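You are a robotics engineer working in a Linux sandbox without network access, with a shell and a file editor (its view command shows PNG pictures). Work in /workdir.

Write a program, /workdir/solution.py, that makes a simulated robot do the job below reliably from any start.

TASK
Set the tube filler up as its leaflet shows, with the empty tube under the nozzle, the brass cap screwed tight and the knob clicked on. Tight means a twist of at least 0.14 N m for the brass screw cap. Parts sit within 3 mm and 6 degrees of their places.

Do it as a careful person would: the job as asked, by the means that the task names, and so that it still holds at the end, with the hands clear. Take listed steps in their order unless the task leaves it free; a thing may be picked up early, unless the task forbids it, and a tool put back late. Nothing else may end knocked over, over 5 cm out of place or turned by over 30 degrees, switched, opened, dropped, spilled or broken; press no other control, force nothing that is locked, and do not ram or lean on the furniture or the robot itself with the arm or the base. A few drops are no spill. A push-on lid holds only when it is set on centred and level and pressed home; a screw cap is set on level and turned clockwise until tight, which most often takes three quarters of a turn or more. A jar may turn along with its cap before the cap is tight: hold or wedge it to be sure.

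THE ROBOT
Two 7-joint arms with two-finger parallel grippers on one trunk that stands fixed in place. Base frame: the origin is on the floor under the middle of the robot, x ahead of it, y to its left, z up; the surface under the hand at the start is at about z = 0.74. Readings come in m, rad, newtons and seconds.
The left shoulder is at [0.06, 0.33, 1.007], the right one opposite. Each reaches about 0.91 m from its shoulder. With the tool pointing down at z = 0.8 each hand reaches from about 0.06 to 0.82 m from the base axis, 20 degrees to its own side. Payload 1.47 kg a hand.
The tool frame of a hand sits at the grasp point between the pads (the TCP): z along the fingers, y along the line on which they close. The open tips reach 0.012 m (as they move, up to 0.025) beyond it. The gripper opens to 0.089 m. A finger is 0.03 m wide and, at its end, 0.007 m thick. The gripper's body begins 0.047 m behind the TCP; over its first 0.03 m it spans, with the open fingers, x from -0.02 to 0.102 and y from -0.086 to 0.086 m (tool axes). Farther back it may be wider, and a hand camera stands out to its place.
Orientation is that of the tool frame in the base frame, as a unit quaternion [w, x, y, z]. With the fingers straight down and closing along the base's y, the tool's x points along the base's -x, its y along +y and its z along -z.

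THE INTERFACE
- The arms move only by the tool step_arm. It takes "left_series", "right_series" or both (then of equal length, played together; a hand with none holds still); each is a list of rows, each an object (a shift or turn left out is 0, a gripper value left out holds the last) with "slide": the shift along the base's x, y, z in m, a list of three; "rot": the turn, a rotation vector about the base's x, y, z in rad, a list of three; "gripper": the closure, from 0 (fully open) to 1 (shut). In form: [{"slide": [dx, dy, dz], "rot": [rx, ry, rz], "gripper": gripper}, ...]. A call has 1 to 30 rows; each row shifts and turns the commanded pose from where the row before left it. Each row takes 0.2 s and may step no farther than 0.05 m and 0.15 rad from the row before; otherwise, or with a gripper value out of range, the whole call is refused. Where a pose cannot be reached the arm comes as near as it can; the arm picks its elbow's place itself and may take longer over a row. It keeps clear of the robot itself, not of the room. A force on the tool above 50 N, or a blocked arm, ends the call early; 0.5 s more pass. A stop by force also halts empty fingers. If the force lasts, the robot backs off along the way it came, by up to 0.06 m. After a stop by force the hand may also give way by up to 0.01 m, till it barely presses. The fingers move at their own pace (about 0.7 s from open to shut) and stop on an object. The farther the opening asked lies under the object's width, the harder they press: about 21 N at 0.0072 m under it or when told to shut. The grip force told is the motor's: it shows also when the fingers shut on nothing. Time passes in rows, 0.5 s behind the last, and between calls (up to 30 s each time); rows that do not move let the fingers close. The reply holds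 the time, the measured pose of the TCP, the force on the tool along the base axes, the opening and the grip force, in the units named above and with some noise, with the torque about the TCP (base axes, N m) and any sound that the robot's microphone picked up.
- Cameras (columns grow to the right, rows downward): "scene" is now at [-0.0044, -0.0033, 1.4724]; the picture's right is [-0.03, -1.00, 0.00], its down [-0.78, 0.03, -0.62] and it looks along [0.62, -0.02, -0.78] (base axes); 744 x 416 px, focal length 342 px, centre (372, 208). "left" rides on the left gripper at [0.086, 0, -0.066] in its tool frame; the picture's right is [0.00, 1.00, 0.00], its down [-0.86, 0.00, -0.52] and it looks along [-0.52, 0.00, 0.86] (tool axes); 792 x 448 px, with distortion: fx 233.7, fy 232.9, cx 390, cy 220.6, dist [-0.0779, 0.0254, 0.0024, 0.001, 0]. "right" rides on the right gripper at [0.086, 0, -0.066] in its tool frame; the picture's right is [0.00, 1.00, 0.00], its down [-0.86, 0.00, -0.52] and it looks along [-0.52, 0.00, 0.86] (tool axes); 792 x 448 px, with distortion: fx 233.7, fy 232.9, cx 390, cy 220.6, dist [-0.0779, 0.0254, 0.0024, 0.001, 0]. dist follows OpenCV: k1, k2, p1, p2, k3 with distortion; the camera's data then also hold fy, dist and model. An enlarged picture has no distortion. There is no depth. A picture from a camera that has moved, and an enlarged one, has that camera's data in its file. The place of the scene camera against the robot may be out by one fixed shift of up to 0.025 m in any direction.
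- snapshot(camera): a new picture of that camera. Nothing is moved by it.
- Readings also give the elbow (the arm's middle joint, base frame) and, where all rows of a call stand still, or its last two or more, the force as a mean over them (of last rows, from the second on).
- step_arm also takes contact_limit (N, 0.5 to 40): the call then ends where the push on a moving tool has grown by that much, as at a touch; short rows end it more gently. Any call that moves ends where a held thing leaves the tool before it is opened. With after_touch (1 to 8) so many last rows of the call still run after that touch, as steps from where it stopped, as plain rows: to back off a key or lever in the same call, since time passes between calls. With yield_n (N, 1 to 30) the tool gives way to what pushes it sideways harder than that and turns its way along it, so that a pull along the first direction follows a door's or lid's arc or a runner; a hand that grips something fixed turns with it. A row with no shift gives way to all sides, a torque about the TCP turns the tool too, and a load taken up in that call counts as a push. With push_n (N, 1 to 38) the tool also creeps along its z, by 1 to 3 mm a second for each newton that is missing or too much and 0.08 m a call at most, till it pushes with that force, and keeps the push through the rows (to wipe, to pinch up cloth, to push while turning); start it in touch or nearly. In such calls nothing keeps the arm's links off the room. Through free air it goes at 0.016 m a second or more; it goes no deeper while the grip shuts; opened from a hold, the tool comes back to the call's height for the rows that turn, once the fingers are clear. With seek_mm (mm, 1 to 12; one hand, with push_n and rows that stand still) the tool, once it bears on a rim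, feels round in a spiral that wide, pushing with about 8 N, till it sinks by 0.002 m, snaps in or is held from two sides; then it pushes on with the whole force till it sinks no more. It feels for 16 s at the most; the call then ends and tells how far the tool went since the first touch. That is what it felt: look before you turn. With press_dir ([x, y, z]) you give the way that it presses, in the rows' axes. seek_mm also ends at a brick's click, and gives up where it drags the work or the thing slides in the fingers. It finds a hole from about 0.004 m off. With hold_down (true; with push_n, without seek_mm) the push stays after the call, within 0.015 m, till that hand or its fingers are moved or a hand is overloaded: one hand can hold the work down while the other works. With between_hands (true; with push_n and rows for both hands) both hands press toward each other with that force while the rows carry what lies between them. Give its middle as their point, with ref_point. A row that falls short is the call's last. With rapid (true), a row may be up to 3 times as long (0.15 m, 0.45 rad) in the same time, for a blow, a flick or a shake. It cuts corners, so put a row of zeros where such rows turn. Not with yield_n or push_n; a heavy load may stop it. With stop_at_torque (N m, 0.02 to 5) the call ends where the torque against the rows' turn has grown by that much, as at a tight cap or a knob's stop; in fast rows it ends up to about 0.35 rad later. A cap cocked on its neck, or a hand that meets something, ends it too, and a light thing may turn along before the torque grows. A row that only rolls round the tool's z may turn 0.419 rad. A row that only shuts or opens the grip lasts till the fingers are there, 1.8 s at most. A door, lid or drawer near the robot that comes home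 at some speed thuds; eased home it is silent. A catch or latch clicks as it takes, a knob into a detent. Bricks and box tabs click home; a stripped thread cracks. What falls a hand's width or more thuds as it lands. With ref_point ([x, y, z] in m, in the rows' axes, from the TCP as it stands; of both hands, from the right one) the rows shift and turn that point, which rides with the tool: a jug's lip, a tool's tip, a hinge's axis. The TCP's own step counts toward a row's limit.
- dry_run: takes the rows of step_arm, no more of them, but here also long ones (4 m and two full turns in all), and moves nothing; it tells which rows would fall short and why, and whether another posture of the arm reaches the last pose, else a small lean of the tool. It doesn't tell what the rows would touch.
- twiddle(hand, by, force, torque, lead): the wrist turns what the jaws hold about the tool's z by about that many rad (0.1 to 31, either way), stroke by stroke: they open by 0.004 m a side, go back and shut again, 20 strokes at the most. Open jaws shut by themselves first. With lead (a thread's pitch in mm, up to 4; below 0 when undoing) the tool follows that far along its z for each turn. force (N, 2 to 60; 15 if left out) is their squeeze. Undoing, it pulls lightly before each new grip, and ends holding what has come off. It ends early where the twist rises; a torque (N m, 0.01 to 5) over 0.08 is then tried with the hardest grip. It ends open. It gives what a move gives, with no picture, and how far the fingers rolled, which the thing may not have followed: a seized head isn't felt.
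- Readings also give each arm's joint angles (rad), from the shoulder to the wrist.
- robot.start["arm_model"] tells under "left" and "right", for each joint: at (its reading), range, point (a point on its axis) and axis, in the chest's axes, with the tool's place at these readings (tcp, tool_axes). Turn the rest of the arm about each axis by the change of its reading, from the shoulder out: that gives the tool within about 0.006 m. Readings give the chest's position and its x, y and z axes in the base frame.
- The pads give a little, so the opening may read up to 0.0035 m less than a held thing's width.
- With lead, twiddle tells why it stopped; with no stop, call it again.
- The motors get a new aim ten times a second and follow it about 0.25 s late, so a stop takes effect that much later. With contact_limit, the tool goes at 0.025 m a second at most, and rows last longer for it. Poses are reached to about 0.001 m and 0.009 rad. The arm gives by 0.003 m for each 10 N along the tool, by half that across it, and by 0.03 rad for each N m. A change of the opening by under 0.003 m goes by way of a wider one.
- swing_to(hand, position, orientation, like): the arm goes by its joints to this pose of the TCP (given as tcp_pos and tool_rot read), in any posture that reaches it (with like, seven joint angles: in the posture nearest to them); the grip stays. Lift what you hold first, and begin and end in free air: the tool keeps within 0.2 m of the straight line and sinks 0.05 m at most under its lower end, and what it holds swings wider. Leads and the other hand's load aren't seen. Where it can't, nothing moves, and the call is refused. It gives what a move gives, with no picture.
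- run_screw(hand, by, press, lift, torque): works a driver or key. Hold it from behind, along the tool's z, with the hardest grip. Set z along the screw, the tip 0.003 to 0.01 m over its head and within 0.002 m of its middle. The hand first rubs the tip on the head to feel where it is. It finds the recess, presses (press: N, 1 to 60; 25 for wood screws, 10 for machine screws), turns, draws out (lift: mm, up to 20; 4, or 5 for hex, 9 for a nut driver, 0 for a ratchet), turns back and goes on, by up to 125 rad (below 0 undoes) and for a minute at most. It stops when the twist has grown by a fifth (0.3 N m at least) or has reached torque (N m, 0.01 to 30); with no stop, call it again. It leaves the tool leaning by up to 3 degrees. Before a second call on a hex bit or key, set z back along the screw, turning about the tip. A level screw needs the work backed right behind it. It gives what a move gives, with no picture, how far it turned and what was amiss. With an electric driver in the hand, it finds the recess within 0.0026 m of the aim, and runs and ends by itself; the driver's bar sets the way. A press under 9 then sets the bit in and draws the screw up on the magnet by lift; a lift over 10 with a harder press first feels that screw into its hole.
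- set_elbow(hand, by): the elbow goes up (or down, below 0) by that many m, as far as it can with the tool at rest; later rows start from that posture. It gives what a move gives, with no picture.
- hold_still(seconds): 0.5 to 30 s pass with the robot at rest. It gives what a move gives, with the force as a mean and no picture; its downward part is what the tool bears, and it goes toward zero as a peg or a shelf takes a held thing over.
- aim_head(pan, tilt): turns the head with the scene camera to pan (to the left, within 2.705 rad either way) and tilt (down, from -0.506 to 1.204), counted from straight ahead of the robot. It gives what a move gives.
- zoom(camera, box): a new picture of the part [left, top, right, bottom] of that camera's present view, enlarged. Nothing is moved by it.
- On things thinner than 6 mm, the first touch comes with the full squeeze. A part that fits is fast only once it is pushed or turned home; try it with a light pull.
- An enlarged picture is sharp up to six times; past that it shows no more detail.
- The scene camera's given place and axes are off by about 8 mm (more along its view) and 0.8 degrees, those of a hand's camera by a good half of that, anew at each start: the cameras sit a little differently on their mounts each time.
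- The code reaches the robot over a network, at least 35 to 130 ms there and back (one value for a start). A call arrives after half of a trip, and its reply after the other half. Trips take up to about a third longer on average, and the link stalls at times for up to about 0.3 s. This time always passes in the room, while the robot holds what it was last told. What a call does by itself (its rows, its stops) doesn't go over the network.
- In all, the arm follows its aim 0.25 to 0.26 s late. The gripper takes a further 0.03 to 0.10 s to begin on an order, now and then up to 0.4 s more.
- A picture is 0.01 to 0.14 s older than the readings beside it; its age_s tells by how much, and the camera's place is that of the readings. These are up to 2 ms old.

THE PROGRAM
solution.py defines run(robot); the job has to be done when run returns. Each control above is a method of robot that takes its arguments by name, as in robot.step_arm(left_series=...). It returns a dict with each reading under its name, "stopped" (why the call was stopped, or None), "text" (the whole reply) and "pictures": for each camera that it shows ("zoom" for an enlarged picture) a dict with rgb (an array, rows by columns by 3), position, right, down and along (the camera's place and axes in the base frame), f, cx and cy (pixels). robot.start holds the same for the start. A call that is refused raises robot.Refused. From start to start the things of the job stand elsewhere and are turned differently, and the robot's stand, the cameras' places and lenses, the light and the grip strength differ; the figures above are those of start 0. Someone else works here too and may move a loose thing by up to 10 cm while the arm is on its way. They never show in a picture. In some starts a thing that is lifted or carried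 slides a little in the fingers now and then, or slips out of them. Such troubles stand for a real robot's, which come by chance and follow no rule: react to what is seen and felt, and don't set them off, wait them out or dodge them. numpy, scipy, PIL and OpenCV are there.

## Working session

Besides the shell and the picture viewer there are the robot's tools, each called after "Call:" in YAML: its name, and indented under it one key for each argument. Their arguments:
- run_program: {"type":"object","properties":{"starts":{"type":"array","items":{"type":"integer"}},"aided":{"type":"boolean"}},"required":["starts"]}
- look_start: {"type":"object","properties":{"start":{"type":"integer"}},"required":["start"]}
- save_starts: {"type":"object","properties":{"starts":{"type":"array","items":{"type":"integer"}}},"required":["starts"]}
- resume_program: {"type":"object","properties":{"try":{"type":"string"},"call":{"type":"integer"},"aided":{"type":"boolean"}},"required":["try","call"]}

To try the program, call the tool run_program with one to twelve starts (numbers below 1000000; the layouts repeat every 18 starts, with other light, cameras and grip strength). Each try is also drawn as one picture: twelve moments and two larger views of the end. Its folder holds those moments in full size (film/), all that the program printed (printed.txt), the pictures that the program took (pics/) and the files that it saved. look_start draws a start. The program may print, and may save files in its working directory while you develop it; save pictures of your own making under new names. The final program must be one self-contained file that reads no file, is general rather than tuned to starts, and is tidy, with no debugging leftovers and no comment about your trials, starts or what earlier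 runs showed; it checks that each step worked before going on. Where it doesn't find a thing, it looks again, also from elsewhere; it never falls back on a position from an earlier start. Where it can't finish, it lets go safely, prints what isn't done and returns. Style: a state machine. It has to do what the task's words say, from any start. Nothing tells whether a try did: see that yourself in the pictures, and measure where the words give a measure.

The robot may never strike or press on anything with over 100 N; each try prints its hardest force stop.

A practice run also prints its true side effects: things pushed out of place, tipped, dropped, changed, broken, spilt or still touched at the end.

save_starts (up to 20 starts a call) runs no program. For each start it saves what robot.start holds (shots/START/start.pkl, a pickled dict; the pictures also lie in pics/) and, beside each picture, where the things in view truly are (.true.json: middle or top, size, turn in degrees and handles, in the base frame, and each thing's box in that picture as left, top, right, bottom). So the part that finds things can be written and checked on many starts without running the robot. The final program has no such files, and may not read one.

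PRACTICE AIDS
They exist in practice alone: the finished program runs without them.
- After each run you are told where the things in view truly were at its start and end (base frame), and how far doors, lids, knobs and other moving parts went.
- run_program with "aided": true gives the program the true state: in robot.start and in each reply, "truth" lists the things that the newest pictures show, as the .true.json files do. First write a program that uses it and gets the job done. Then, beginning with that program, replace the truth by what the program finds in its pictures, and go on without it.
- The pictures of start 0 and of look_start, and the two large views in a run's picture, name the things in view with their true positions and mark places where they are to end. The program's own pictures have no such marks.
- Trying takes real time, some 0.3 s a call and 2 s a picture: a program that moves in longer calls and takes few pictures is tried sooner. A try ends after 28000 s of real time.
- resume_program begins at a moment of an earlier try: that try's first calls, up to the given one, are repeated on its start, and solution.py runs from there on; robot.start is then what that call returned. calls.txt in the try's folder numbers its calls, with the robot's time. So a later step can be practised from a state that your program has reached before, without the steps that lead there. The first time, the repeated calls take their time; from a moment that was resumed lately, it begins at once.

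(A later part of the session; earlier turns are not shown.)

```bash
cd /workdir && sed -n 400,800p src/e_job.py
```

```text
        """A picture of the bench from the head camera, with the arms out of the way."""
        self.park_both()
        self.last_view = self.body.zoom("scene", self.bench_box)
        return self.last_view

    def calibrate_hand(self, hand):
        """Sets the hand camera's mount from three views of the base; returns the base's pose."""
        body, room = self.body, self.room
        body.mounts[hand] = np.zeros(6)
        views, sightings = [], []
        for yaw, lean in ((0.3, 0), (1.9, 0.3), (3.1, 0), (1.1, 0.15), (2.5, 0.15), (-0.6, 0)):
            base = room.where[BASE]
            tool = room.vantage(hand, base[0] + UP * 0.04, 0.225, SIDE[hand] * yaw, lean) if len(views) < 3 else None
            if tool is None:
                continue
            self.go(hand, tool)
            view = body.look(hand, placed(BASE.skin[::20], base), 0.02 if views or self.calibrated else 0.04)
            stances = [(UP * (TABLE_Z + dz), base[1] @ spin(angle))
                       for angle in (-0.04, 0, 0.04) for dz in np.linspace(-0.024, 0.024, 9)]
            poses = [settle([view], BASE, pose, [3 * MM] * 3 + [0.01] * 3, 4 * MM)
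                     for _, pose in search(view, BASE, stances, around(base[0], 0.05), keep=2)]
            pose = max(poses, key=lambda p: score(view, BASE, p), default=None)
            if pose and score(view, BASE, pose) > CLEARLY_SEEN:
                views.append(view)
                sightings.append(pose[0])
                room.where[BASE] = pose[0] * (1, 1, 0) + UP * TABLE_Z, spin(yaw_of(pose[1]))
        if len(views) < 3:
            raise Trouble(f"the {hand} camera shows too little of the base")
        rows = np.vstack([np.c_[-view.R, np.eye(3)[:, :2]] for view in views])
        rough = np.linalg.lstsq(rows, np.ravel(sightings - UP * TABLE_Z), rcond=None)[0]

        def scene(x):
            for view in views:
                view.remount(x[:6])
            return [(view, BASE, (np.r_[x[6:8], TABLE_Z], spin(x[8])), ()) for view in views]

        x = fit(scene, np.r_[rough[:3], 0, 0, 0, rough[3:], yaw_of(room.where[BASE][1])],
                [3 * MM] * 3 + [0.01] * 3 + [3 * MM, 3 * MM, 0.02], [8, 6, 5, 4, 3, 3, 2, 2, 1.5, 1.5])
        if min(score(*item) for item in scene(x)) < CLEARLY_SEEN:
            raise Trouble(f"the {hand} camera's views of the base do not agree")
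        body.mounts[hand] = x[:6]
        return scene(x)[0][2]

    def may_be_at(self, view, thing, pose):
        """Whether the thing stood about there earlier, or the head camera sees a change or nothing of the place."""
        earlier = self.earlier_places.get(thing)
        if earlier is None or length(thing.middle(pose) - thing.middle(earlier)) < 0.03:
            return True
        points = placed(thing.core, pose)
        changed = view.sample(view.changed_since(self.earlier_view), view.project(points)[None])[0] > 0
        return np.mean(changed | view.blocked(points, self.room.blockers(thing))) > 0.4

    def locate(self, view, things):
        """Finds these things standing upright, so that no two claim the same spot."""
        room, options = self.room, {}
        for thing in things:
            room.where.pop(thing, None)
        for thing in things:
            if thing is not TUBE:
                stances = thing.stances(TABLE_Z + YOKE_STAND * (thing is YOKE), [0])
                others = [(t, pose) for t, pose in room.where.items() if t is not TUBE]
                options[thing] = [f for f in search(view, thing, stances, WORK_AREA, blockers=room.blockers())
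                                  if f[0] > SEEN and not clashes(thing, f[1], others)
                                  and self.may_be_at(view, thing, f[1])]
        best = 0, {}
        clearest_first = sorted(options, key=lambda thing: -sum(f[0] for f in options[thing][:1]))
        for order in (list(options), list(options)[::-1], clearest_first):
            total, chosen = 0, {}
            for thing in order:
                for fit_score, pose in options[thing]:
                    if not clashes(thing, pose, chosen.items()):
                        total, chosen[thing] = total + fit_score, pose
                        break
            best = max(best, (total, chosen), key=lambda b: b[0])
        room.where.update(best[1])
        if RACK in best[1] and TUBE not in self.upset:
            room.where[TUBE] = compose(room.where[RACK], TUBE_IN_RACK)

    def still_there(self, view, thing):
        """Whether the picture shows the thing where it stood, or cannot tell."""
        if thing not in self.room.where:
            return False
        pose, others = self.room.where[thing], self.room.blockers(thing)
        if view.blocked(placed(thing.skin[::15], pose), others).mean() > 0.4:
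            return True
        return scores(view, thing, pose, lattice(*around((0, 0), 9 * MM), MM), MM, others).max() > 0.33

    def matches(self, view, areas, least):
        """Poses of the part that fit this picture, however it lies, the best first."""
        room, part = self.room, self.part
        others, seat, tilts = room.blockers(), room.seat(part), {0, *part.rests}
        places = [(area, 0) for area in areas]
        for thing, level in ((BASE, YOKE_STAND), (BATTENS, YOKE_STAND), (YOKE, YOKE.seat + YOKE.height)):
            if thing in room.where and (thing is not YOKE or YOKE in self.fitted):
                places.append((around(room.where[thing][0], 0.06), level))
        found = [f for area, level in places
                 for f in search(view, part, part.stances(TABLE_Z + level, tilts), area, blockers=others)
                 if not clashes(part, f[1], room.where.items())]
        found.append((scores(view, part, seat, lattice(*around((0, 0), 3 * MM), MM), MM, others).max() + 0.1, seat))
        return [pose for fit_score, pose in sorted(found, key=lambda f: -f[0])
                if fit_score > least and self.may_be_at(self.last_view, part, pose)]

    def changes(self, view):
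        """The spots where the picture has changed, but for the part's earlier place; the largest first."""
        vacated = view.covered_by([item for item in self.earlier_places.items() if item[0] is self.part])
        _, _, stats, middles = cv2.connectedComponentsWithStats(view.changed_since(self.earlier_view) * (1 - vacated))
        sizes = stats[:, cv2.CC_STAT_AREA]
        spots = view.on_plane(middles[[i for i in np.argsort(-sizes) if i and sizes[i] > 120]], TABLE_Z + 0.015)
        clear_of_arms = spots[:, 0] > 0.2 + 0.2 * abs(spots[:, 1])
        return list(spots[clear_of_arms] * (1, 1, 0))

    def hints(self):
        """Poses where the part may lie: first by the head camera, then from close by all over the bench."""
        body, room, part = self.body, self.room, self.part
        view = self.overview()
        spots = self.changes(view)[:3]
        earlier = self.earlier_places.get(part)
        areas = [around(spot, 0.05) for spot in spots] + [around(earlier[0], 0.06) if earlier else WORK_AREA]
        poses = self.matches(view, areas, 0.25)
        yield from poses[:2] + [shifted(part.resting(np.eye(3), TABLE_Z), spot) for spot in spots] + poses[2:4]
        behind = room.where[BASE][0] * (1, 1, 0) + (0.1, 0, 0)
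        for spot in [behind, *sorted(lattice((0.32, 0.72), (-0.5, 0.5), 0.2), key=lambda s: length(s - behind))]:
            points = lattice(*around(spot, 0.1), 0.05) + UP * TABLE_Z
            for hand, tool in room.outlooks(points, 0.26)[:1]:
                self.go(hand, tool)
                yield from self.matches(body.look(hand, points, 0.05), [around(spot, 0.14)], SEEN)[:1]

    def likely_places(self):
        """The hints, without those at a spot that has been tried."""
        tried = []
        for pose in self.hints():
            middle = self.part.middle(pose)
            if all(length(middle - earlier) > 0.02 for earlier in tried):
                tried.append(middle)
                yield pose

    def confirm(self, view, believed):
        """The part's pose from a close view if it stands upright about where it is believed; else None."""
        part, others = self.part, self.room.blockers(self.part)
        stance = shifted(believed, believed[0] * (-1, -1, 0))
        for fit_score, pose in search(view, part, [stance], around(believed[0], 0.02), 1, 2 * MM, others):
            free = settle([view], part, pose, [3 * MM] * 3 + [0.1, 0.1, 0], 3 * MM, others)
            free_score = score(view, part, free, others)
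            if tilt_of(free) > 0.08 or abs(free[0][2] - pose[0][2]) > 5 * MM:
                return pose if fit_score > max(CLEARLY_SEEN, free_score - 0.05) else None
            if max(fit_score, free_score) > 0.45:
                return pose
        return None

    def recognise(self, views, believed):
        """The part's pose, however it lies, from close views of the place where it is believed; or None."""
        room, part = self.room, self.part
        others, middle, level = room.blockers(part), part.middle(believed), part.lowest(believed)

        def rated(pose):
            each = [score(view, part, pose, others) for view in views]
            possible = self.in_place(pose) or part.lowest(pose) > TABLE_Z - 3 * MM and not clashes(
                part, pose, [other for other in room.where.items() if other[0] is not RACK or tilt_of(pose) > 0.1])
            return possible * (np.mean(each) + max(each) + min(each)) / 3, pose

        def refined(pose):
            return self.squared(views, settle(views, part, pose, [3 * MM] * 3 + [0.15] * 3, 3 * MM, others), others)

        found = [rated(refined(believed))]
        levels = [level] + [z for z in (TABLE_Z, TABLE_Z + YOKE_STAND) if abs(z - level) > 4 * MM]
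        slants = np.radians((25, 50, 70, 110, 130, 155) if part.round else (20, 45, 90))
        for tilts, enough in (({0, *part.rests}, 0.68), (slants, CLEARLY_SEEN + 0.05)):
            for (i, view), z in product(enumerate(views), levels):
                if max(f[0] for f in found) > enough:
                    break
                for _, pose in search(view, part, part.stances(z, tilts), around(middle, 0.04), 3, 2 * MM, others):
                    depths = unit(part.middle(pose) - view.eye) * np.arange(-0.03, 0.031, 0.002)[:, None]
                    deeper = depths[scores(views[i - 1], part, pose, depths, 3 * MM, others).argmax()]
                    found.append(rated(refined(shifted(pose, deeper * (len(views) > 1)))))
        top = max(f[0] for f in found)
        if top < (0.3 if self.in_place(believed) and self.in_place(max(found, key=lambda f: f[0])[1]) else SEEN):
            return None
        poses = [pose for rating, pose in found if rating > 0.85 * top]
        pose = max(poses, key=lambda p: sum(evidence(view, part, p, others) for view in views))
        if part in (SOCKET, BARREL, CAP):
            as_believed = 0.25 * pose[1][:, 2] @ believed[1][:, 2]
            upended = sum(right_way_round(view, part, pose, others) for view in views) + as_believed < 0
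        else:
            upended = part is YOKE and tilt_of(pose) > np.pi / 2
        return part.upended(pose) if upended else pose

    def squared(self, views, pose, others):
        """The pose set exactly on the resting tilt and the level that it is close to, if there are such."""
        part, axis = self.part, pose[1][:, 2]
        tilt = min((0, *part.rests), key=lambda t: abs(t - tilt_of(pose)))
        if abs(tilt - tilt_of(pose)) > 0.045:
            return pose
        if part.round:
            yaw = np.arctan2(axis[1], axis[0]) if np.sin(tilt) > 0.1 else 0
        else:
            yaw = yaw_of(pose[1])
        R = spin(yaw) @ turn([0, tilt, 0])
        pose = part.middle(pose) - R[:, 2] * part.height / 2, R
        levels = TABLE_Z + np.array([0, YOKE_STAND, TUBE_IN_RACK[0][2] * (part is TUBE)])
        drop = min(levels - part.lowest(pose), key=abs)
        level = abs(drop) < 1.5 * MM
        turns = not part.round or np.sin(tilt) > 0.1
        return settle(views, part, shifted(pose, UP * drop * level),
                      [2 * MM, 2 * MM, 2 * MM * (not level), 0, 0, 0.05 * turns], 1.5 * MM, others)

    def in_place(self, pose):
        seat = self.room.seat(self.part)
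        off = pose[0] - seat[0]
        askew = 0 if self.part.round else abs(np.sin(yaw_of(pose[1]) - yaw_of(seat[1])))
        return length(off[:2]) < 2.6 * MM and -6 * MM < off[2] < 2.6 * MM and max(tilt_of(pose), askew) < 0.07

    def held_pose(self, view, tool, may_turn):
        """The held part's pose in this view; it counts as having slid or turned only if that fits clearly better."""
        part, grasp, others = self.part, self.grasp, self.room.blockers()

        def rated(pose, depth, turning, handicap):
            spread = [2 * MM, 0.7 * MM, depth, 0.005, turning, 0.005]
            pose = settle([view], part, pose, spread, 1.5 * MM, others, tool[1])
            return score(view, part, pose, others) - handicap, pose

        known = compose(tool, grasp.held)
        found = [rated(known, 0, 0.02 * may_turn, 0)]
        drops = -UP * np.arange(-6, 20)[:, None] * MM
        for pose in (known, compose(tool, grasp.taken)):
            slid = shifted(pose, drops[scores(view, part, pose, drops, 1.5 * MM, others).argmax()])
            found.append(rated(slid, 2 * MM, 0.02 * may_turn, 0.04))
        if max(f[0] for f in found) < (CLEARLY_SEEN if may_turn else 0.3):
            slides = lattice(*around((0, 0), 0.015), 1.5 * MM)[:, [0, 2, 1]] @ tool[1].T
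            pinch = placed(pinched(part, grasp.held), tool)
            for angle in np.arange(-1.2, 1.21, 0.12):
                R = turn(tool[1][:, 1] * angle)
                turned = pinch + R @ (known[0] - pinch), R @ known[1]
                slid = shifted(turned, slides[scores(view, part, turned, slides, 1.5 * MM, others).argmax()])
                found.append(rated(slid, 3 * MM, 0.04, 0.1 + 0.1 * abs(angle)))
        rating, pose = max(found, key=lambda f: f[0])
        return pose if rating > 0.3 else known

    def sight(self, may_turn=True):
        """Measures how the part sits in the fingers; returns where the filler shows, off its known place."""
        body, room, part, grasp = self.body, self.room, self.part, self.grasp
        body.rest()
        tool = body.pose(grasp.hand)
        pose, seat = compose(tool, grasp.held), room.seat(part)
        at_filler = length((pose[0] - seat[0])[:2]) < 0.02
        points = [placed(part.skin[::7], pose)] + [seat[0] + lattice(*around((0, 0), 0.025), 0.05)] * at_filler
        view = body.look(grasp.hand, np.vstack(points), 0.012)
        pose = self.held_pose(view, tool, may_turn)
        grasp.held = compose(invert(tool), pose)
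        if not at_filler:
            return np.zeros(3)

        def scene(shift):
            return [(view, thing, shifted(room.where[thing], shift), [(part.solids, pose)] + room.blockers(thing))
                    for thing in (BASE, *self.fitted)]

        return fit(scene, np.zeros(3), [0.7 * MM] * 3, [6, 4, 3, 2, 1.5]) * (1, 1, 0)

    # ---- moving things

    def best_grasp(self):
        return self.room.plan(self.part, self.failed_grasps, to_fit=self.part is not self.in_the_way)

    def go(self, hand, tool):
        """Takes the hand to a pose, with the other one out of the way unless it holds the barrel."""
        body = self.body
        for other in SIDE:
            if other != hand and not body.squeezes(other):
                self.park(other)
        load = (body.carried[hand], self.grasp.held) if hand in body.carried else None
        if body.miss(hand, tool) < 0.015:
            body.move(hand, tool)
        else:
            body.travel(hand, *self.room.way(hand, tool, load))

    def park(self, hand):
        body = self.body
        if body.miss(hand, parked(hand)) > 0.02:
            body.travel(hand, *self.room.way(hand, parked(hand)))
            if np.abs(body.joints(hand) - body.arms[hand].solve(parked(hand))).max() > 0.25:
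                body.swing(hand, parked(hand))

    def park_both(self):
        for hand in SIDE:
            self.park(hand)

    def reach_round(self, part, grasp, look=True):
        """Brings the open fingers round the part, and centres them on it as seen from there."""
        body, room, hand = self.body, self.room, grasp.hand
        if abs(body.gap(hand) - grasp.opening) > 2 * MM:
            body.grip(hand, grasp.opening)
        self.go(hand, backed_off(grasp.tool))
        if body.feel(hand, between(grasp.tool, backed_off(grasp.tool), 0.4), 4) or body.feel(hand, grasp.tool, 4):
            raise Trouble(f"something is in the way at the {part.name}")
        if look:
            before, others = room.where[part], room.blockers(part)
            view = body.look(hand, placed(part.skin[::7], before), 0.01)
            turns = not part.round or np.sin(tilt_of(before)) > 0.1
            pose = settle([view], part, before, [2 * MM, 2 * MM, 0, 0, 0, 0.03 * turns], 2 * MM, others)
            if score(view, part, pose, others) < 0.25:
                raise Trouble(f"the {part.name} is not between the fingers")
            if right_way_round(view, part, pose, others) < -0.7:
                room.where[part] = part.upended(pose)
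                self.upset.add(part)
                raise Trouble(f"the {part.name} is the other way round")
            room.where[part] = pose
            grasp.tool = compose(pose, invert(grasp.held))
        if body.miss(hand, grasp.tool) > 0.6 * MM:
            body.feel(hand, grasp.tool, 4)

    def tool_at(self, height):
        """The tool's pose that holds the part so high above its place."""
        return compose(shifted(self.goal, UP * height), invert(self.grasp.held))

    def height(self):
        """How high the held part is above its place."""
        return compose(self.body.pose(self.grasp.hand), self.grasp.held)[0][2] - self.goal[0][2]

    def expect_level(self):
        if tilt_of(compose(self.body.pose(self.grasp.hand), self.grasp.held)) > 0.15:
            raise Trouble(f"the {self.part.name} has turned in the fingers")

    def probe(self, goal):
        """Tries the part at this goal, from just above the opening."""
        self.goal = goal
        self.body.feel(self.grasp.hand, self.tool_at(self.part.entry - self.part.seat + 0.004), 8)
        return self.lower()

    def seek(self, radius):
        """Lets the part slide round on what it rests on, and lowers it again."""
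        self.body.rows(self.grasp.hand, [{}] * 10, push_n=8, seek_mm=radius / MM, press_dir=[0, 0, -1])
        return self.lower()

    def lower(self):
        """Lowers the part for as long as it goes on sinking; tells whether it then rests in its place."""
        limit, touched = 5, False
        for _ in range(10):
            before = self.height()
            aim = before - 0.025 if before > 0.03 else -0.008
            touched = self.body.feel(self.grasp.hand, self.tool_at(aim), limit)
            if self.height() < (1.5 * MM if touched else -6 * MM) or touched and self.height() > before - 0.7 * MM:
                break
            limit = 7 if touched else limit
        if not -5 * MM < self.height() < self.part.ledge / 2:
            self.sight(may_turn=False)
            self.expect_level()
        return touched and -5 * MM < self.height() < self.part.ledge / 2

    def let_go(self, hand):
        """Opens the fingers and draws them back."""
        body = self.body
        if body.squeezes(hand) or hand in body.carried:
            body.grip(hand, min(body.gap(hand) + 0.012, FULL_GAP))
        body.expect_free(hand, body.glide(hand, backed_off(body.pose(hand)), 0.01))

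    def steepest_first(self):
        return sorted(SIDE, key=lambda hand: self.body.pose(hand)[1][2, 2])

    def clear(self, hand):
        """Lowers what the hand holds straight down till it touches, lets go and parks the hand."""
        body = self.body
        if hand in body.carried:
            tool = body.pose(hand)
            body.feel(hand, shifted(tool, UP * (TABLE_Z - tool[0][2])), 4)
            self.room.where[self.part] = compose(body.pose(hand), self.grasp.held)
        if body.miss(hand, parked(hand)) > 0.02:
            self.let_go(hand)
            self.unwind(hand)
            self.park(hand)

    def unwind(self, hand):
        """Turns joints that are at the ends of their ranges back, as far as there is room."""
        body, arm = self.body, self.body.arms[hand]
        q = body.joints(hand)
        back = (q < arm.range[:, 0] + 0.25).astype(float) - (q > arm.range[:, 1] - 0.25)
        for angle in (1.2, 0.6, 0.3) if back.any() else ():
            path = through([arm.chain(q + back * by)[0] for by in np.linspace(0, angle, 7)])
            if self.room.passage(hand, path, self.room.cloud(), None) > 0.012:
                body.follow(hand, path, contact_limit=4)
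                return


def run(robot):
    Job(robot).run()
```

```bash
cd /workdir && cat dev/drops.py; for r in 38 39 40; do echo "=== $r"; grep -v '^      #' runs/026_start$r/log.txt | grep -n -E 'TROUBLE|DROP' ; done
```

```text
# ================= development only: drops each part once, to practise the recovery
DROPPED=set(); SEED=[0]; DROP_PARTS=PARTS; TILTED=0.25
_carry=Job.carry
def carry(self):
    part,body,g=self.part,self.body,self.grasp
    if part in DROPPED or part not in DROP_PARTS: return _carry(self)
    DROPPED.add(part); rng=np.random.default_rng([PARTS.index(part),SEED[0],int(abs(body.robot.start['left_tcp_pos'][0])*1e4),int(abs(body.robot.start['right_tcp_pos'][1])*1e4)])
    here=compose(body.pose(g.hand),g.held); seat=self.room.seat(part); opened={'gripper':float(np.clip(1-(part.width+.012)/FULL_GAP,0,1))}
    if rng.random()>TILTED:
        fitting=self.room.fitting(g.hand,part,g.held)
        if not fitting: return _carry(self)
        over=shifted(fitting[1],UP*(part.entry-part.seat+HOVER)); paths,_=self.room.way(g.hand,compose(over,invert(g.held)),(part,g.held))
        poses=[body.pose(g.hand)]
        for p in paths:
            n=paces(p,STEP,TURN_STEP); poses+=[p(t) for t in np.arange(1,n+1)/n]
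        k=int(rng.integers(0,max(len(poses)-3,1))); poses=poses[:k+4]
        rows=[{"slide":(b[0]-a[0]).tolist(),"rot":rotvec(b[1]@a[1].T).tolist()} for a,b in zip(poses,poses[1:])]
        rows[min(k,len(rows)-1)].update(opened); log('   DROP',part.name,ps(compose(poses[k],g.held)),k)
        body.rows(g.hand,rows); body.call('hold_still',seconds=1.0); return _carry(self)
    for k in range(60):
        tilt=rng.uniform(0.3,1.0); a=rng.uniform(0,2*np.pi); R=turn([tilt*np.cos(a),tilt*np.sin(a),0])@here[1]
        t=rng.uniform(0.1,1.0); xy=(here[0]+(seat[0]-here[0])*t+rng.normal(0,.02,3))*(1,1,0)
        pose=shifted(part.resting(R,TABLE_Z+rng.uniform(.04,.1)+k*.003),xy); tool=compose(pose,invert(g.held))
        q=body.arms[g.hand].solve(tool)
        if q is not None and posture_cost(q)<1 and self.room.leeway(g.hand,tool,self.room.cloud(),(part,g.held))>.02: break
    else: return _carry(self)
    self.go(g.hand,tool); log('   DROP',part.name,ps(pose))
    body.rows(g.hand,[opened])
    body.call('hold_still',seconds=1.0)
carry.__name__='carry'; Job.carry=carry
=== 38
13:   DROP tube socket [659.62 -54.1  848.43] tilt 20.8 az -176
34:!! TROUBLE the tube socket slipped out of the left hand
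59:   DROP empty tube [553.55 172.84 812.08] tilt 2.8 az -0 3
78:!! TROUBLE the yoke slipped out of the left hand
142:   DROP brass nozzle [525.22  17.18 896.47] tilt 15.6 az -85 12
177:   DROP steel barrel [ 624.95 -119.81  876.06] tilt 0.8 az -0 5
188:!! TROUBLE the steel barrel is not between the fingers
210:   DROP piston [ 458.92 -231.4   779.5 ] tilt 0.0 az -0 0
235:   DROP brass screw cap [635.94   5.08 985.15] tilt 1.8 az 3 9
247:!! TROUBLE the brass screw cap slipped out of the left hand
261:!! TROUBLE the brass screw cap slipped out of the left hand
296:!! TROUBLE the brass screw cap slipped out of the right hand
337:   DROP palm knob [ 583.94 -251.23  833.98] tilt 0.0 az -0 3
=== 39
13:   DROP tube socket [564.84 389.91 779.4 ] tilt 0.0 az -0 0
24:!! TROUBLE the tube socket is not between the fingers
51:   DROP empty tube [581.92 148.63 891.39] tilt 2.3 az -10 9
76:   DROP yoke [647.66 267.45 851.04] tilt 32.1 az 131
113:!! TROUBLE the brass nozzle is not between the fingers
121:!! TROUBLE something is in the way at the brass nozzle
130:   DROP brass nozzle [529.33 207.07 901.71] tilt 26.0 az -91 6
163:   DROP steel barrel [677.49 -87.24 811.96] tilt 0.3 az 2 4
176:!! TROUBLE the steel barrel slipped out of the right hand
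189:!! TROUBLE the steel barrel slipped out of the left hand
202:!! TROUBLE the steel barrel slipped out of the right hand
227:   DROP piston [662.77  54.54 896.41] tilt 1.6 az -2 7
255:   DROP brass screw cap [396.56 135.87 808.31] tilt 3.2 az -5 3
288:   DROP palm knob [581.19  72.88 983.86] tilt 1.0 az 13 15
=== 40
13:   DROP tube socket [674.58 -51.83 824.05] tilt 0.2 az -0 3
38:   DROP empty tube [464.98 196.4  818.29] tilt 34.8 az -30
63:   DROP yoke [583.13 178.01 791.  ] tilt 0.1 az 0 0
88:   DROP brass nozzle [550.31  51.31 899.09] tilt 1.6 az 13 13
108:!! TROUBLE the brass nozzle slipped out of the left hand
122:!! TROUBLE the brass nozzle slipped out of the left hand
134:!! TROUBLE the brass nozzle slipped out of the right hand
148:!! TROUBLE the brass nozzle slipped out of the left hand
175:   DROP steel barrel [608.16  26.79 887.58] tilt 1.1 az -1 6
195:!! TROUBLE the steel barrel slipped out of the left hand
208:!! TROUBLE the steel barrel slipped out of the left hand
219:!! TROUBLE the steel barrel is not between the fingers
227:!! TROUBLE the steel barrel is not between the fingers
262:   DROP piston [541.01 -23.48 963.39] tilt 1.0 az -1 11
303:!! TROUBLE the piston is nowhere to be seen
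336:   DROP brass screw cap [428.48 -90.3  841.45] tilt 1.6 az 8 5
369:   DROP palm knob [430.09   1.99 812.69] tilt 48.1 az 112
```

```bash
cd /workdir && cat dev/trace.py; cat dev/tools.py; cat /tmp/slips.py
```

```text
# ================= development tracing (not part of the final program)
import pickle, time, traceback, functools
LOG=open('log.txt','w'); np.set_printoptions(precision=2,suppress=True,linewidth=220)
JOB=[None]; VIEWS=[]; STATE=['']; NC=[0]
def log(*a): print(*a,file=LOG,flush=True)
def ps(p): return 'None' if p is None else f"{p[0]*1000} tilt {np.degrees(tilt_of(p)):.1f} az {np.degrees(np.arctan2(p[1][1,2],p[1][0,2]) if np.sin(tilt_of(p))>.1 else yaw_of(p[1])):.0f}"
_call=Body.call
def call(self,name,**k):
    NC[0]+=1
    try: return _call(self,name,**k)
    finally:
        r=self.readings
        if name not in('zoom','snapshot'):
            hs=[h for h in SIDE if h+'_series' in k or k.get('hand')==h]
            extra=[l[:90] for l in r['text'].split('\n') if not l.startswith(('left','right','chest','head ','clock'))]
            opts={a:b for a,b in k.items() if a in('contact_limit','push_n','seek_mm','by')}
            for h in hs: log(f"      #{NC[0]} {r['clock']} {name} {h[0]} n{len(k.get(h+'_series',[]))}",opts or '',np.array(r[h+'_tcp_pos'])*1000,'F',r[h+'_ft_force'],'gap',r[h+'_finger_gap'],r[h+'_grasp_force'],'q',np.round(self.joints(h)[2:],1),extra or '')
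            if name=='twiddle': log('   twiddle keys',[(a,r[a]) for a in r if not a.startswith(('left','right','chest','head ','text','pictures'))])
Body.call=call
class Rec: pass
_zoom=Body.zoom
def zoom(self,camera,box):
    v=_zoom(self,camera,box); j=JOB[0]; r=Rec(); r.v,r.items,r.cam=v,[],camera
    r.name=f"v{len(VIEWS):03d}_{STATE[0]}_{j.part.name.split()[-1] if j.part else ''}"; v.rec=r
    r.d=dict(rgb=v.rgb,f=v.f,cx=v.centre[0]+.5,cy=v.centre[1]+.5,camera=camera,call=NC[0],tool=self.pose(camera) if camera in SIDE else None,gap=self.gap(camera) if camera in SIDE else None,where={t.name:p for t,p in j.room.where.items()})
    r.where=dict(j.room.where); VIEWS.append(r); return v
Body.zoom=zoom
def flush():
    for r in VIEWS:
        if r.v is None: continue
        v=r.v; img=v.rgb.copy(); where=r.where if r.cam in SIDE else JOB[0].room.where
        for th,pose in r.items or list(where.items()):
            p,t,seen=outline(v,th,pose,48,[(o.solids,q) for o,q in where.items() if o is not th])
            for u in np.round(v.project(p[seen])).astype(int): img[u[1],u[0]]=(0,255,0)
        cv2.putText(img,r.name,(5,15),0,.5,(255,255,0)); cv2.imwrite(r.name+'.jpg',img[...,::-1],[1,92])
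        pickle.dump(dict(r.d,pose=(v.eye,v.R),items=[(t.name,p) for t,p in r.items]),open(r.name+'.pkl','wb')); r.v=r.d=None
def dump(j):
    N=lambda t: t and t.name
    return dict(where={t.name:p for t,p in j.room.where.items()},clutter=j.room.clutter.astype(np.float32),mounts=j.body.mounts,cal=j.calibrated,fitted=[t.name for t in j.fitted],upset=[t.name for t in j.upset],
        first={t.name:p for t,p in j.earlier_places.items()},box=j.bench_box,tight=j.cap_tight,part=N(j.part),grasp=j.grasp and dict(j.grasp.__dict__),goal=j.goal,carried={h:p.name for h,p in j.body.carried.items()})
def traced(name,after=None):
    f=getattr(Job,name)
    @functools.wraps(f)
    def g(self,*a,**k):
        JOB[0]=self
        if not after:
            flush(); STATE[0]=name; log(f"== {name} {self.part and self.part.name} #{NC[0]} t={self.body.readings['clock']} cpu={time.process_time():.0f}")
            pickle.dump(dump(self),open(f'state_{NC[0]:04d}_{name}.pkl','wb'))
        try: r=f(self,*a,**k)
        except Trouble as t:
            if not after: log('!! TROUBLE',t)
            raise
        if after: after(self,r,*a)
        return r
    setattr(Job,name,g)
for n in 'find_base calibrate choose survey examine look_for study plan_grasp make_room push_free take carry insert press_on release accept put_aside tighten recover give_up finish'.split(): traced(n)
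sc=lambda j,v,p,t=None: round(score(v,t or j.part,p,j.room.blockers(t or j.part)),2)
def a_rec(j,r,views,bel):
    for v in views: v.rec.items.append((j.part,r or bel))
    log('   recognise',[v.rec.name[:4] for v in views],r and [sc(j,v,r) for v in views],ps(r),'believed',ps(bel))
traced('recognise',a_rec)
def a_conf(j,r,v,bel):
    v.rec.items.append((j.part,r or bel)); log('   confirm',v.rec.name[:4],r and sc(j,v,r),ps(r),'believed',ps(bel))
traced('confirm',a_conf)
def a_sight(j,r):
    v=VIEWS[-1].v; p=compose(j.body.pose(j.grasp.hand),j.grasp.held); v.rec.items+=[(j.part,p)]+[(t,shifted(j.room.where[t],r)) for t in [BASE]+j.fitted]
    log('   sight',v.rec.name[:4],sc(j,v,p),'held',j.grasp.held[0]*1000,'slid',(j.grasp.held[0]-j.grasp.taken[0])*1000,'pose',ps(p),'stack',r*1000)
traced('sight',a_sight)
traced('lower',lambda j,r: log('   lower',r,'height %.1f'%(j.height()*1000),(compose(j.body.pose(j.grasp.hand),j.grasp.held)[0]-j.goal[0])[:2]*1000))
traced('locate',lambda j,r,v,things: things and log('   locate',v.rec.name[:4],{t.name.split()[-1]:(j.room.where[t][0]*1000).round().tolist()+[round(score(v,t,j.room.where[t]),2)] if t in j.room.where else None for t in things}))
traced('matches',lambda j,r,v,*a: log('   matches',v.rec.name[:4],[(ps(p),sc(j,v,p)) for p in r[:4]]))
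traced('changes',lambda j,r,v,*a: log('   changes',[(p*1000).round() for p in r[:5]]))
traced('calibrate_hand',lambda j,r,h: log('   calibrated',h,ps(r),j.body.mounts[h]*1000))
def a_in(j,r,p):
    if STATE[0]=='release':
        v=VIEWS[-1].v; v.rec.items.append((j.part,p)); log('   placed',v.rec.name[:4],r,sc(j,v,p),(p[0]-j.room.seat(j.part)[0])*1000,'tilt %.1f'%np.degrees(tilt_of(p)))
traced('in_place',a_in)
def a_reach(j,r,part,g,*a):
    v=VIEWS[-1].v
    if v: v.rec.items.append((part,j.room.where[part]))
    log('   reached',part.name,g.hand,'kind',g.kind,'lean %.2f'%angle_between(g.tool[1][:,2],-UP),'yaw %.2f'%yaw_of(g.tool[1]@DOWN),'merit %.1f'%g.merit,ps(j.room.where[part]),v and sc(j,v,j.room.where[part],part),'held',g.held[0]*1000)
traced('reach_round',a_reach)
def run(robot):
    j=Job(robot); JOB[0]=j
    try: j.run()
    except Exception: log(traceback.format_exc()); print(traceback.format_exc()[-600:])
    flush(); log('END',j.body.readings['clock'],time.process_time(),{t.name:ps(p) for t,p in j.room.where.items() if t is CAP},dict(setbacks=sum(j.setbacks.values())))
_pp=Room.plan_push
def plan_push(self,part,tried):
    r=_pp(self,part,tried); log('   push',r and (r.hand,r.first[0]*1000,r.last[0]*1000,r.shift*1000,r.first[1][:,2],round(r.merit,1))); return r
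Room.plan_push=plan_push
import sys,pickle,time,json,glob; sys.path.insert(0,'/workdir')
import importlib,types
S=types.ModuleType('S'); sys.modules['S']=S
exec(compile(''.join(open(f).read() for f in sorted(glob.glob('/workdir/src/[a-z]_*.py'))),'/workdir/all.py','exec'),S.__dict__)
globals().update({k:v for k,v in S.__dict__.items() if not k.startswith('__')})
from PIL import Image
np.set_printoptions(precision=3,suppress=True,linewidth=200)
def truth(s):
    T={}
    for c in ['scene','left','right']:
        for t in json.load(open(f'/workdir/shots/{s%18}/pics/000_{c}.true.json'))['things']: T[t['name']]=np.array(t['centre'])
    T['empty tube']=T['empty paint tube']; T['base']=T['yoke']-[0.05,0.178,0]; T['rack']=T['empty tube']-[0,0.032,0]
    return T
def paint(img,view,thing,pose,col=(0,255,0),n=64,blockers=()):
    p,t,seen=outline(view,thing,pose,n,blockers)
    for u in np.round(view.project(p[seen])).astype(int): img[u[1],u[0]]=col
    return img

import glob, os
BY={t.name:t for t in [BASE,RACK,BATTENS,*PARTS]}
def load(path,mount=None):
    """A saved view; with mount, remounted from the nominal camera pose."""
    d=pickle.load(open(path,'rb'))
    bl=[(fingers(d['gap'])+HAND_BODY,d['tool'])] if d['tool'] is not None else []
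    v=View(d,d['pose'] if mount is None else compose(d['tool'],HAND_CAMERA),np.zeros(6) if mount is None else mount,bl)
    v.d=d; v.where={BY[k]:p for k,p in d['where'].items()}; v.name=os.path.basename(path)[:-4]
    return v
def state_at(run,call):
    fs=sorted(glob.glob(f'{run}/state_*.pkl')); f=[x for x in fs if int(os.path.basename(x)[6:10])<=call][-1]
    return pickle.load(open(f,'rb'))
def ps(p): return 'None' if p is None else f"{np.round(p[0]*1000,1)} tilt {np.degrees(tilt_of(p)):.1f} az {np.degrees(np.arctan2(p[1][1,2],p[1][0,2]) if np.sin(tilt_of(p))>.1 else yaw_of(p[1])):.0f}"
def draw(v,items,blockers=(),label=''):
    img=v.rgb.copy()
    for th,pose in items:
        p,t,seen=outline(v,th,pose,64,blockers)
        for u in np.round(v.project(p[seen])).astype(int): img[u[1],u[0]]=(0,255,0)
    cv2.putText(img,label or getattr(v,'name',''),(5,15),0,.5,(255,255,0)); return img
def sheet(imgs,cols,path='/tmp/m.png',scale=1):
    imgs=[cv2.resize(cv2.resize(i,(792,448)),None,fx=scale,fy=scale,interpolation=cv2.INTER_AREA) for i in imgs]
    while len(imgs)%cols: imgs.append(imgs[0]*0)
    cv2.imwrite(path,np.vstack([np.hstack(imgs[i:i+cols]) for i in range(0,len(imgs),cols)])[...,::-1])
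MOUNTS=pickle.load(open('/workdir/dev/mounts.pkl','rb'))
def loadc(path):
    run=os.path.dirname(path); cam=pickle.load(open(path,'rb'))['camera']
    return load(path,MOUNTS[run][cam]) if run in MOUNTS and cam in SIDE else load(path)
def job_at(path):
    """A Job restored from a state file (no robot)."""
    st=pickle.load(open(path,'rb')); n=int(os.path.dirname(path).split('start')[1])
    class R: start=pickle.load(open(f'/workdir/shots/{n%18}/start.pkl','rb'))
    j=Job(R); j.room.where={BY[k]:p for k,p in st['where'].items()}; j.room.clutter=st['clutter'].astype(float); j.body.mounts=st['mounts']
    j.fitted=[BY[k] for k in st['fitted']]; j.part=BY.get(st['part']); j.goal=st['goal']; j.grasp=st['grasp'] and Grasp(**st['grasp']); j.body.readings=dict(R.start)
    return j
def put_hand(j,hand,tool,gap):
    x,y,z,w=Rotation.from_matrix(tool[1]).as_quat(); r=j.body.readings
    r[hand+'_tcp_pos']=tool[0]; r[hand+'_tool_rot']=[w,x,y,z]; r[hand+'_finger_gap']=gap; r[hand+'_joint angles']=j.body.arms[hand].solve(tool)
def topdown(j,tools=(),shift=None,half=.16,px=448):
    r=j.room; c=j.part.middle(r.where[j.part]); img=np.full((px,792,3),255,np.uint8); k=px/2/half
    def dots(P,col=None):
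        for p in P[np.argsort(P[:,2])]:
            h=np.clip((p[2]-TABLE_Z)/.06,0,1); cv2.circle(img,(int(396-(p[1]-c[1])*k),int(px/2-(p[0]-c[0])*k)),2,col or (int(200-200*h),)*2+(int(200-50*h),),-1)
    dots(r.cloud(j.part)); dots(placed(j.part.skin,r.where[j.part]),(0,170,0))
    if shift is not None: dots(placed(j.part.skin[::4],r.where[j.part])+shift,(120,230,120))
    for t,gap in tools: dots(placed(np.vstack([b.skin() for b in fingers(gap)[0::4]+fingers(gap)[1::4]])[::3],t),(230,0,0))
    return img
import glob,re,sys
for f in sorted(glob.glob('runs/0*/log.txt')):
    if f<'runs/'+sys.argv[1]: continue
    L=open(f).read().split('\n')
    for i,l in enumerate(L):
        if 'TROUBLE' in l and 'slipped' in l:
            c=[x for x in L[:i] if x.startswith('      #')][-2:]
            P=[re.search(r'\[([^\]]*)\] F',x).group(1).split() for x in c]
            nxt=next((x for x in L[i:] if re.match(r'   recognise',x) and 'None None' not in x),'')
            m=re.search(r'(\[[-\d. ]*\] tilt [\d.]+)',nxt)
            print(f[5:-8],l[15:40],'| between',*[[round(float(a)) for a in p] for p in P],'->',m and m.group(1))
```

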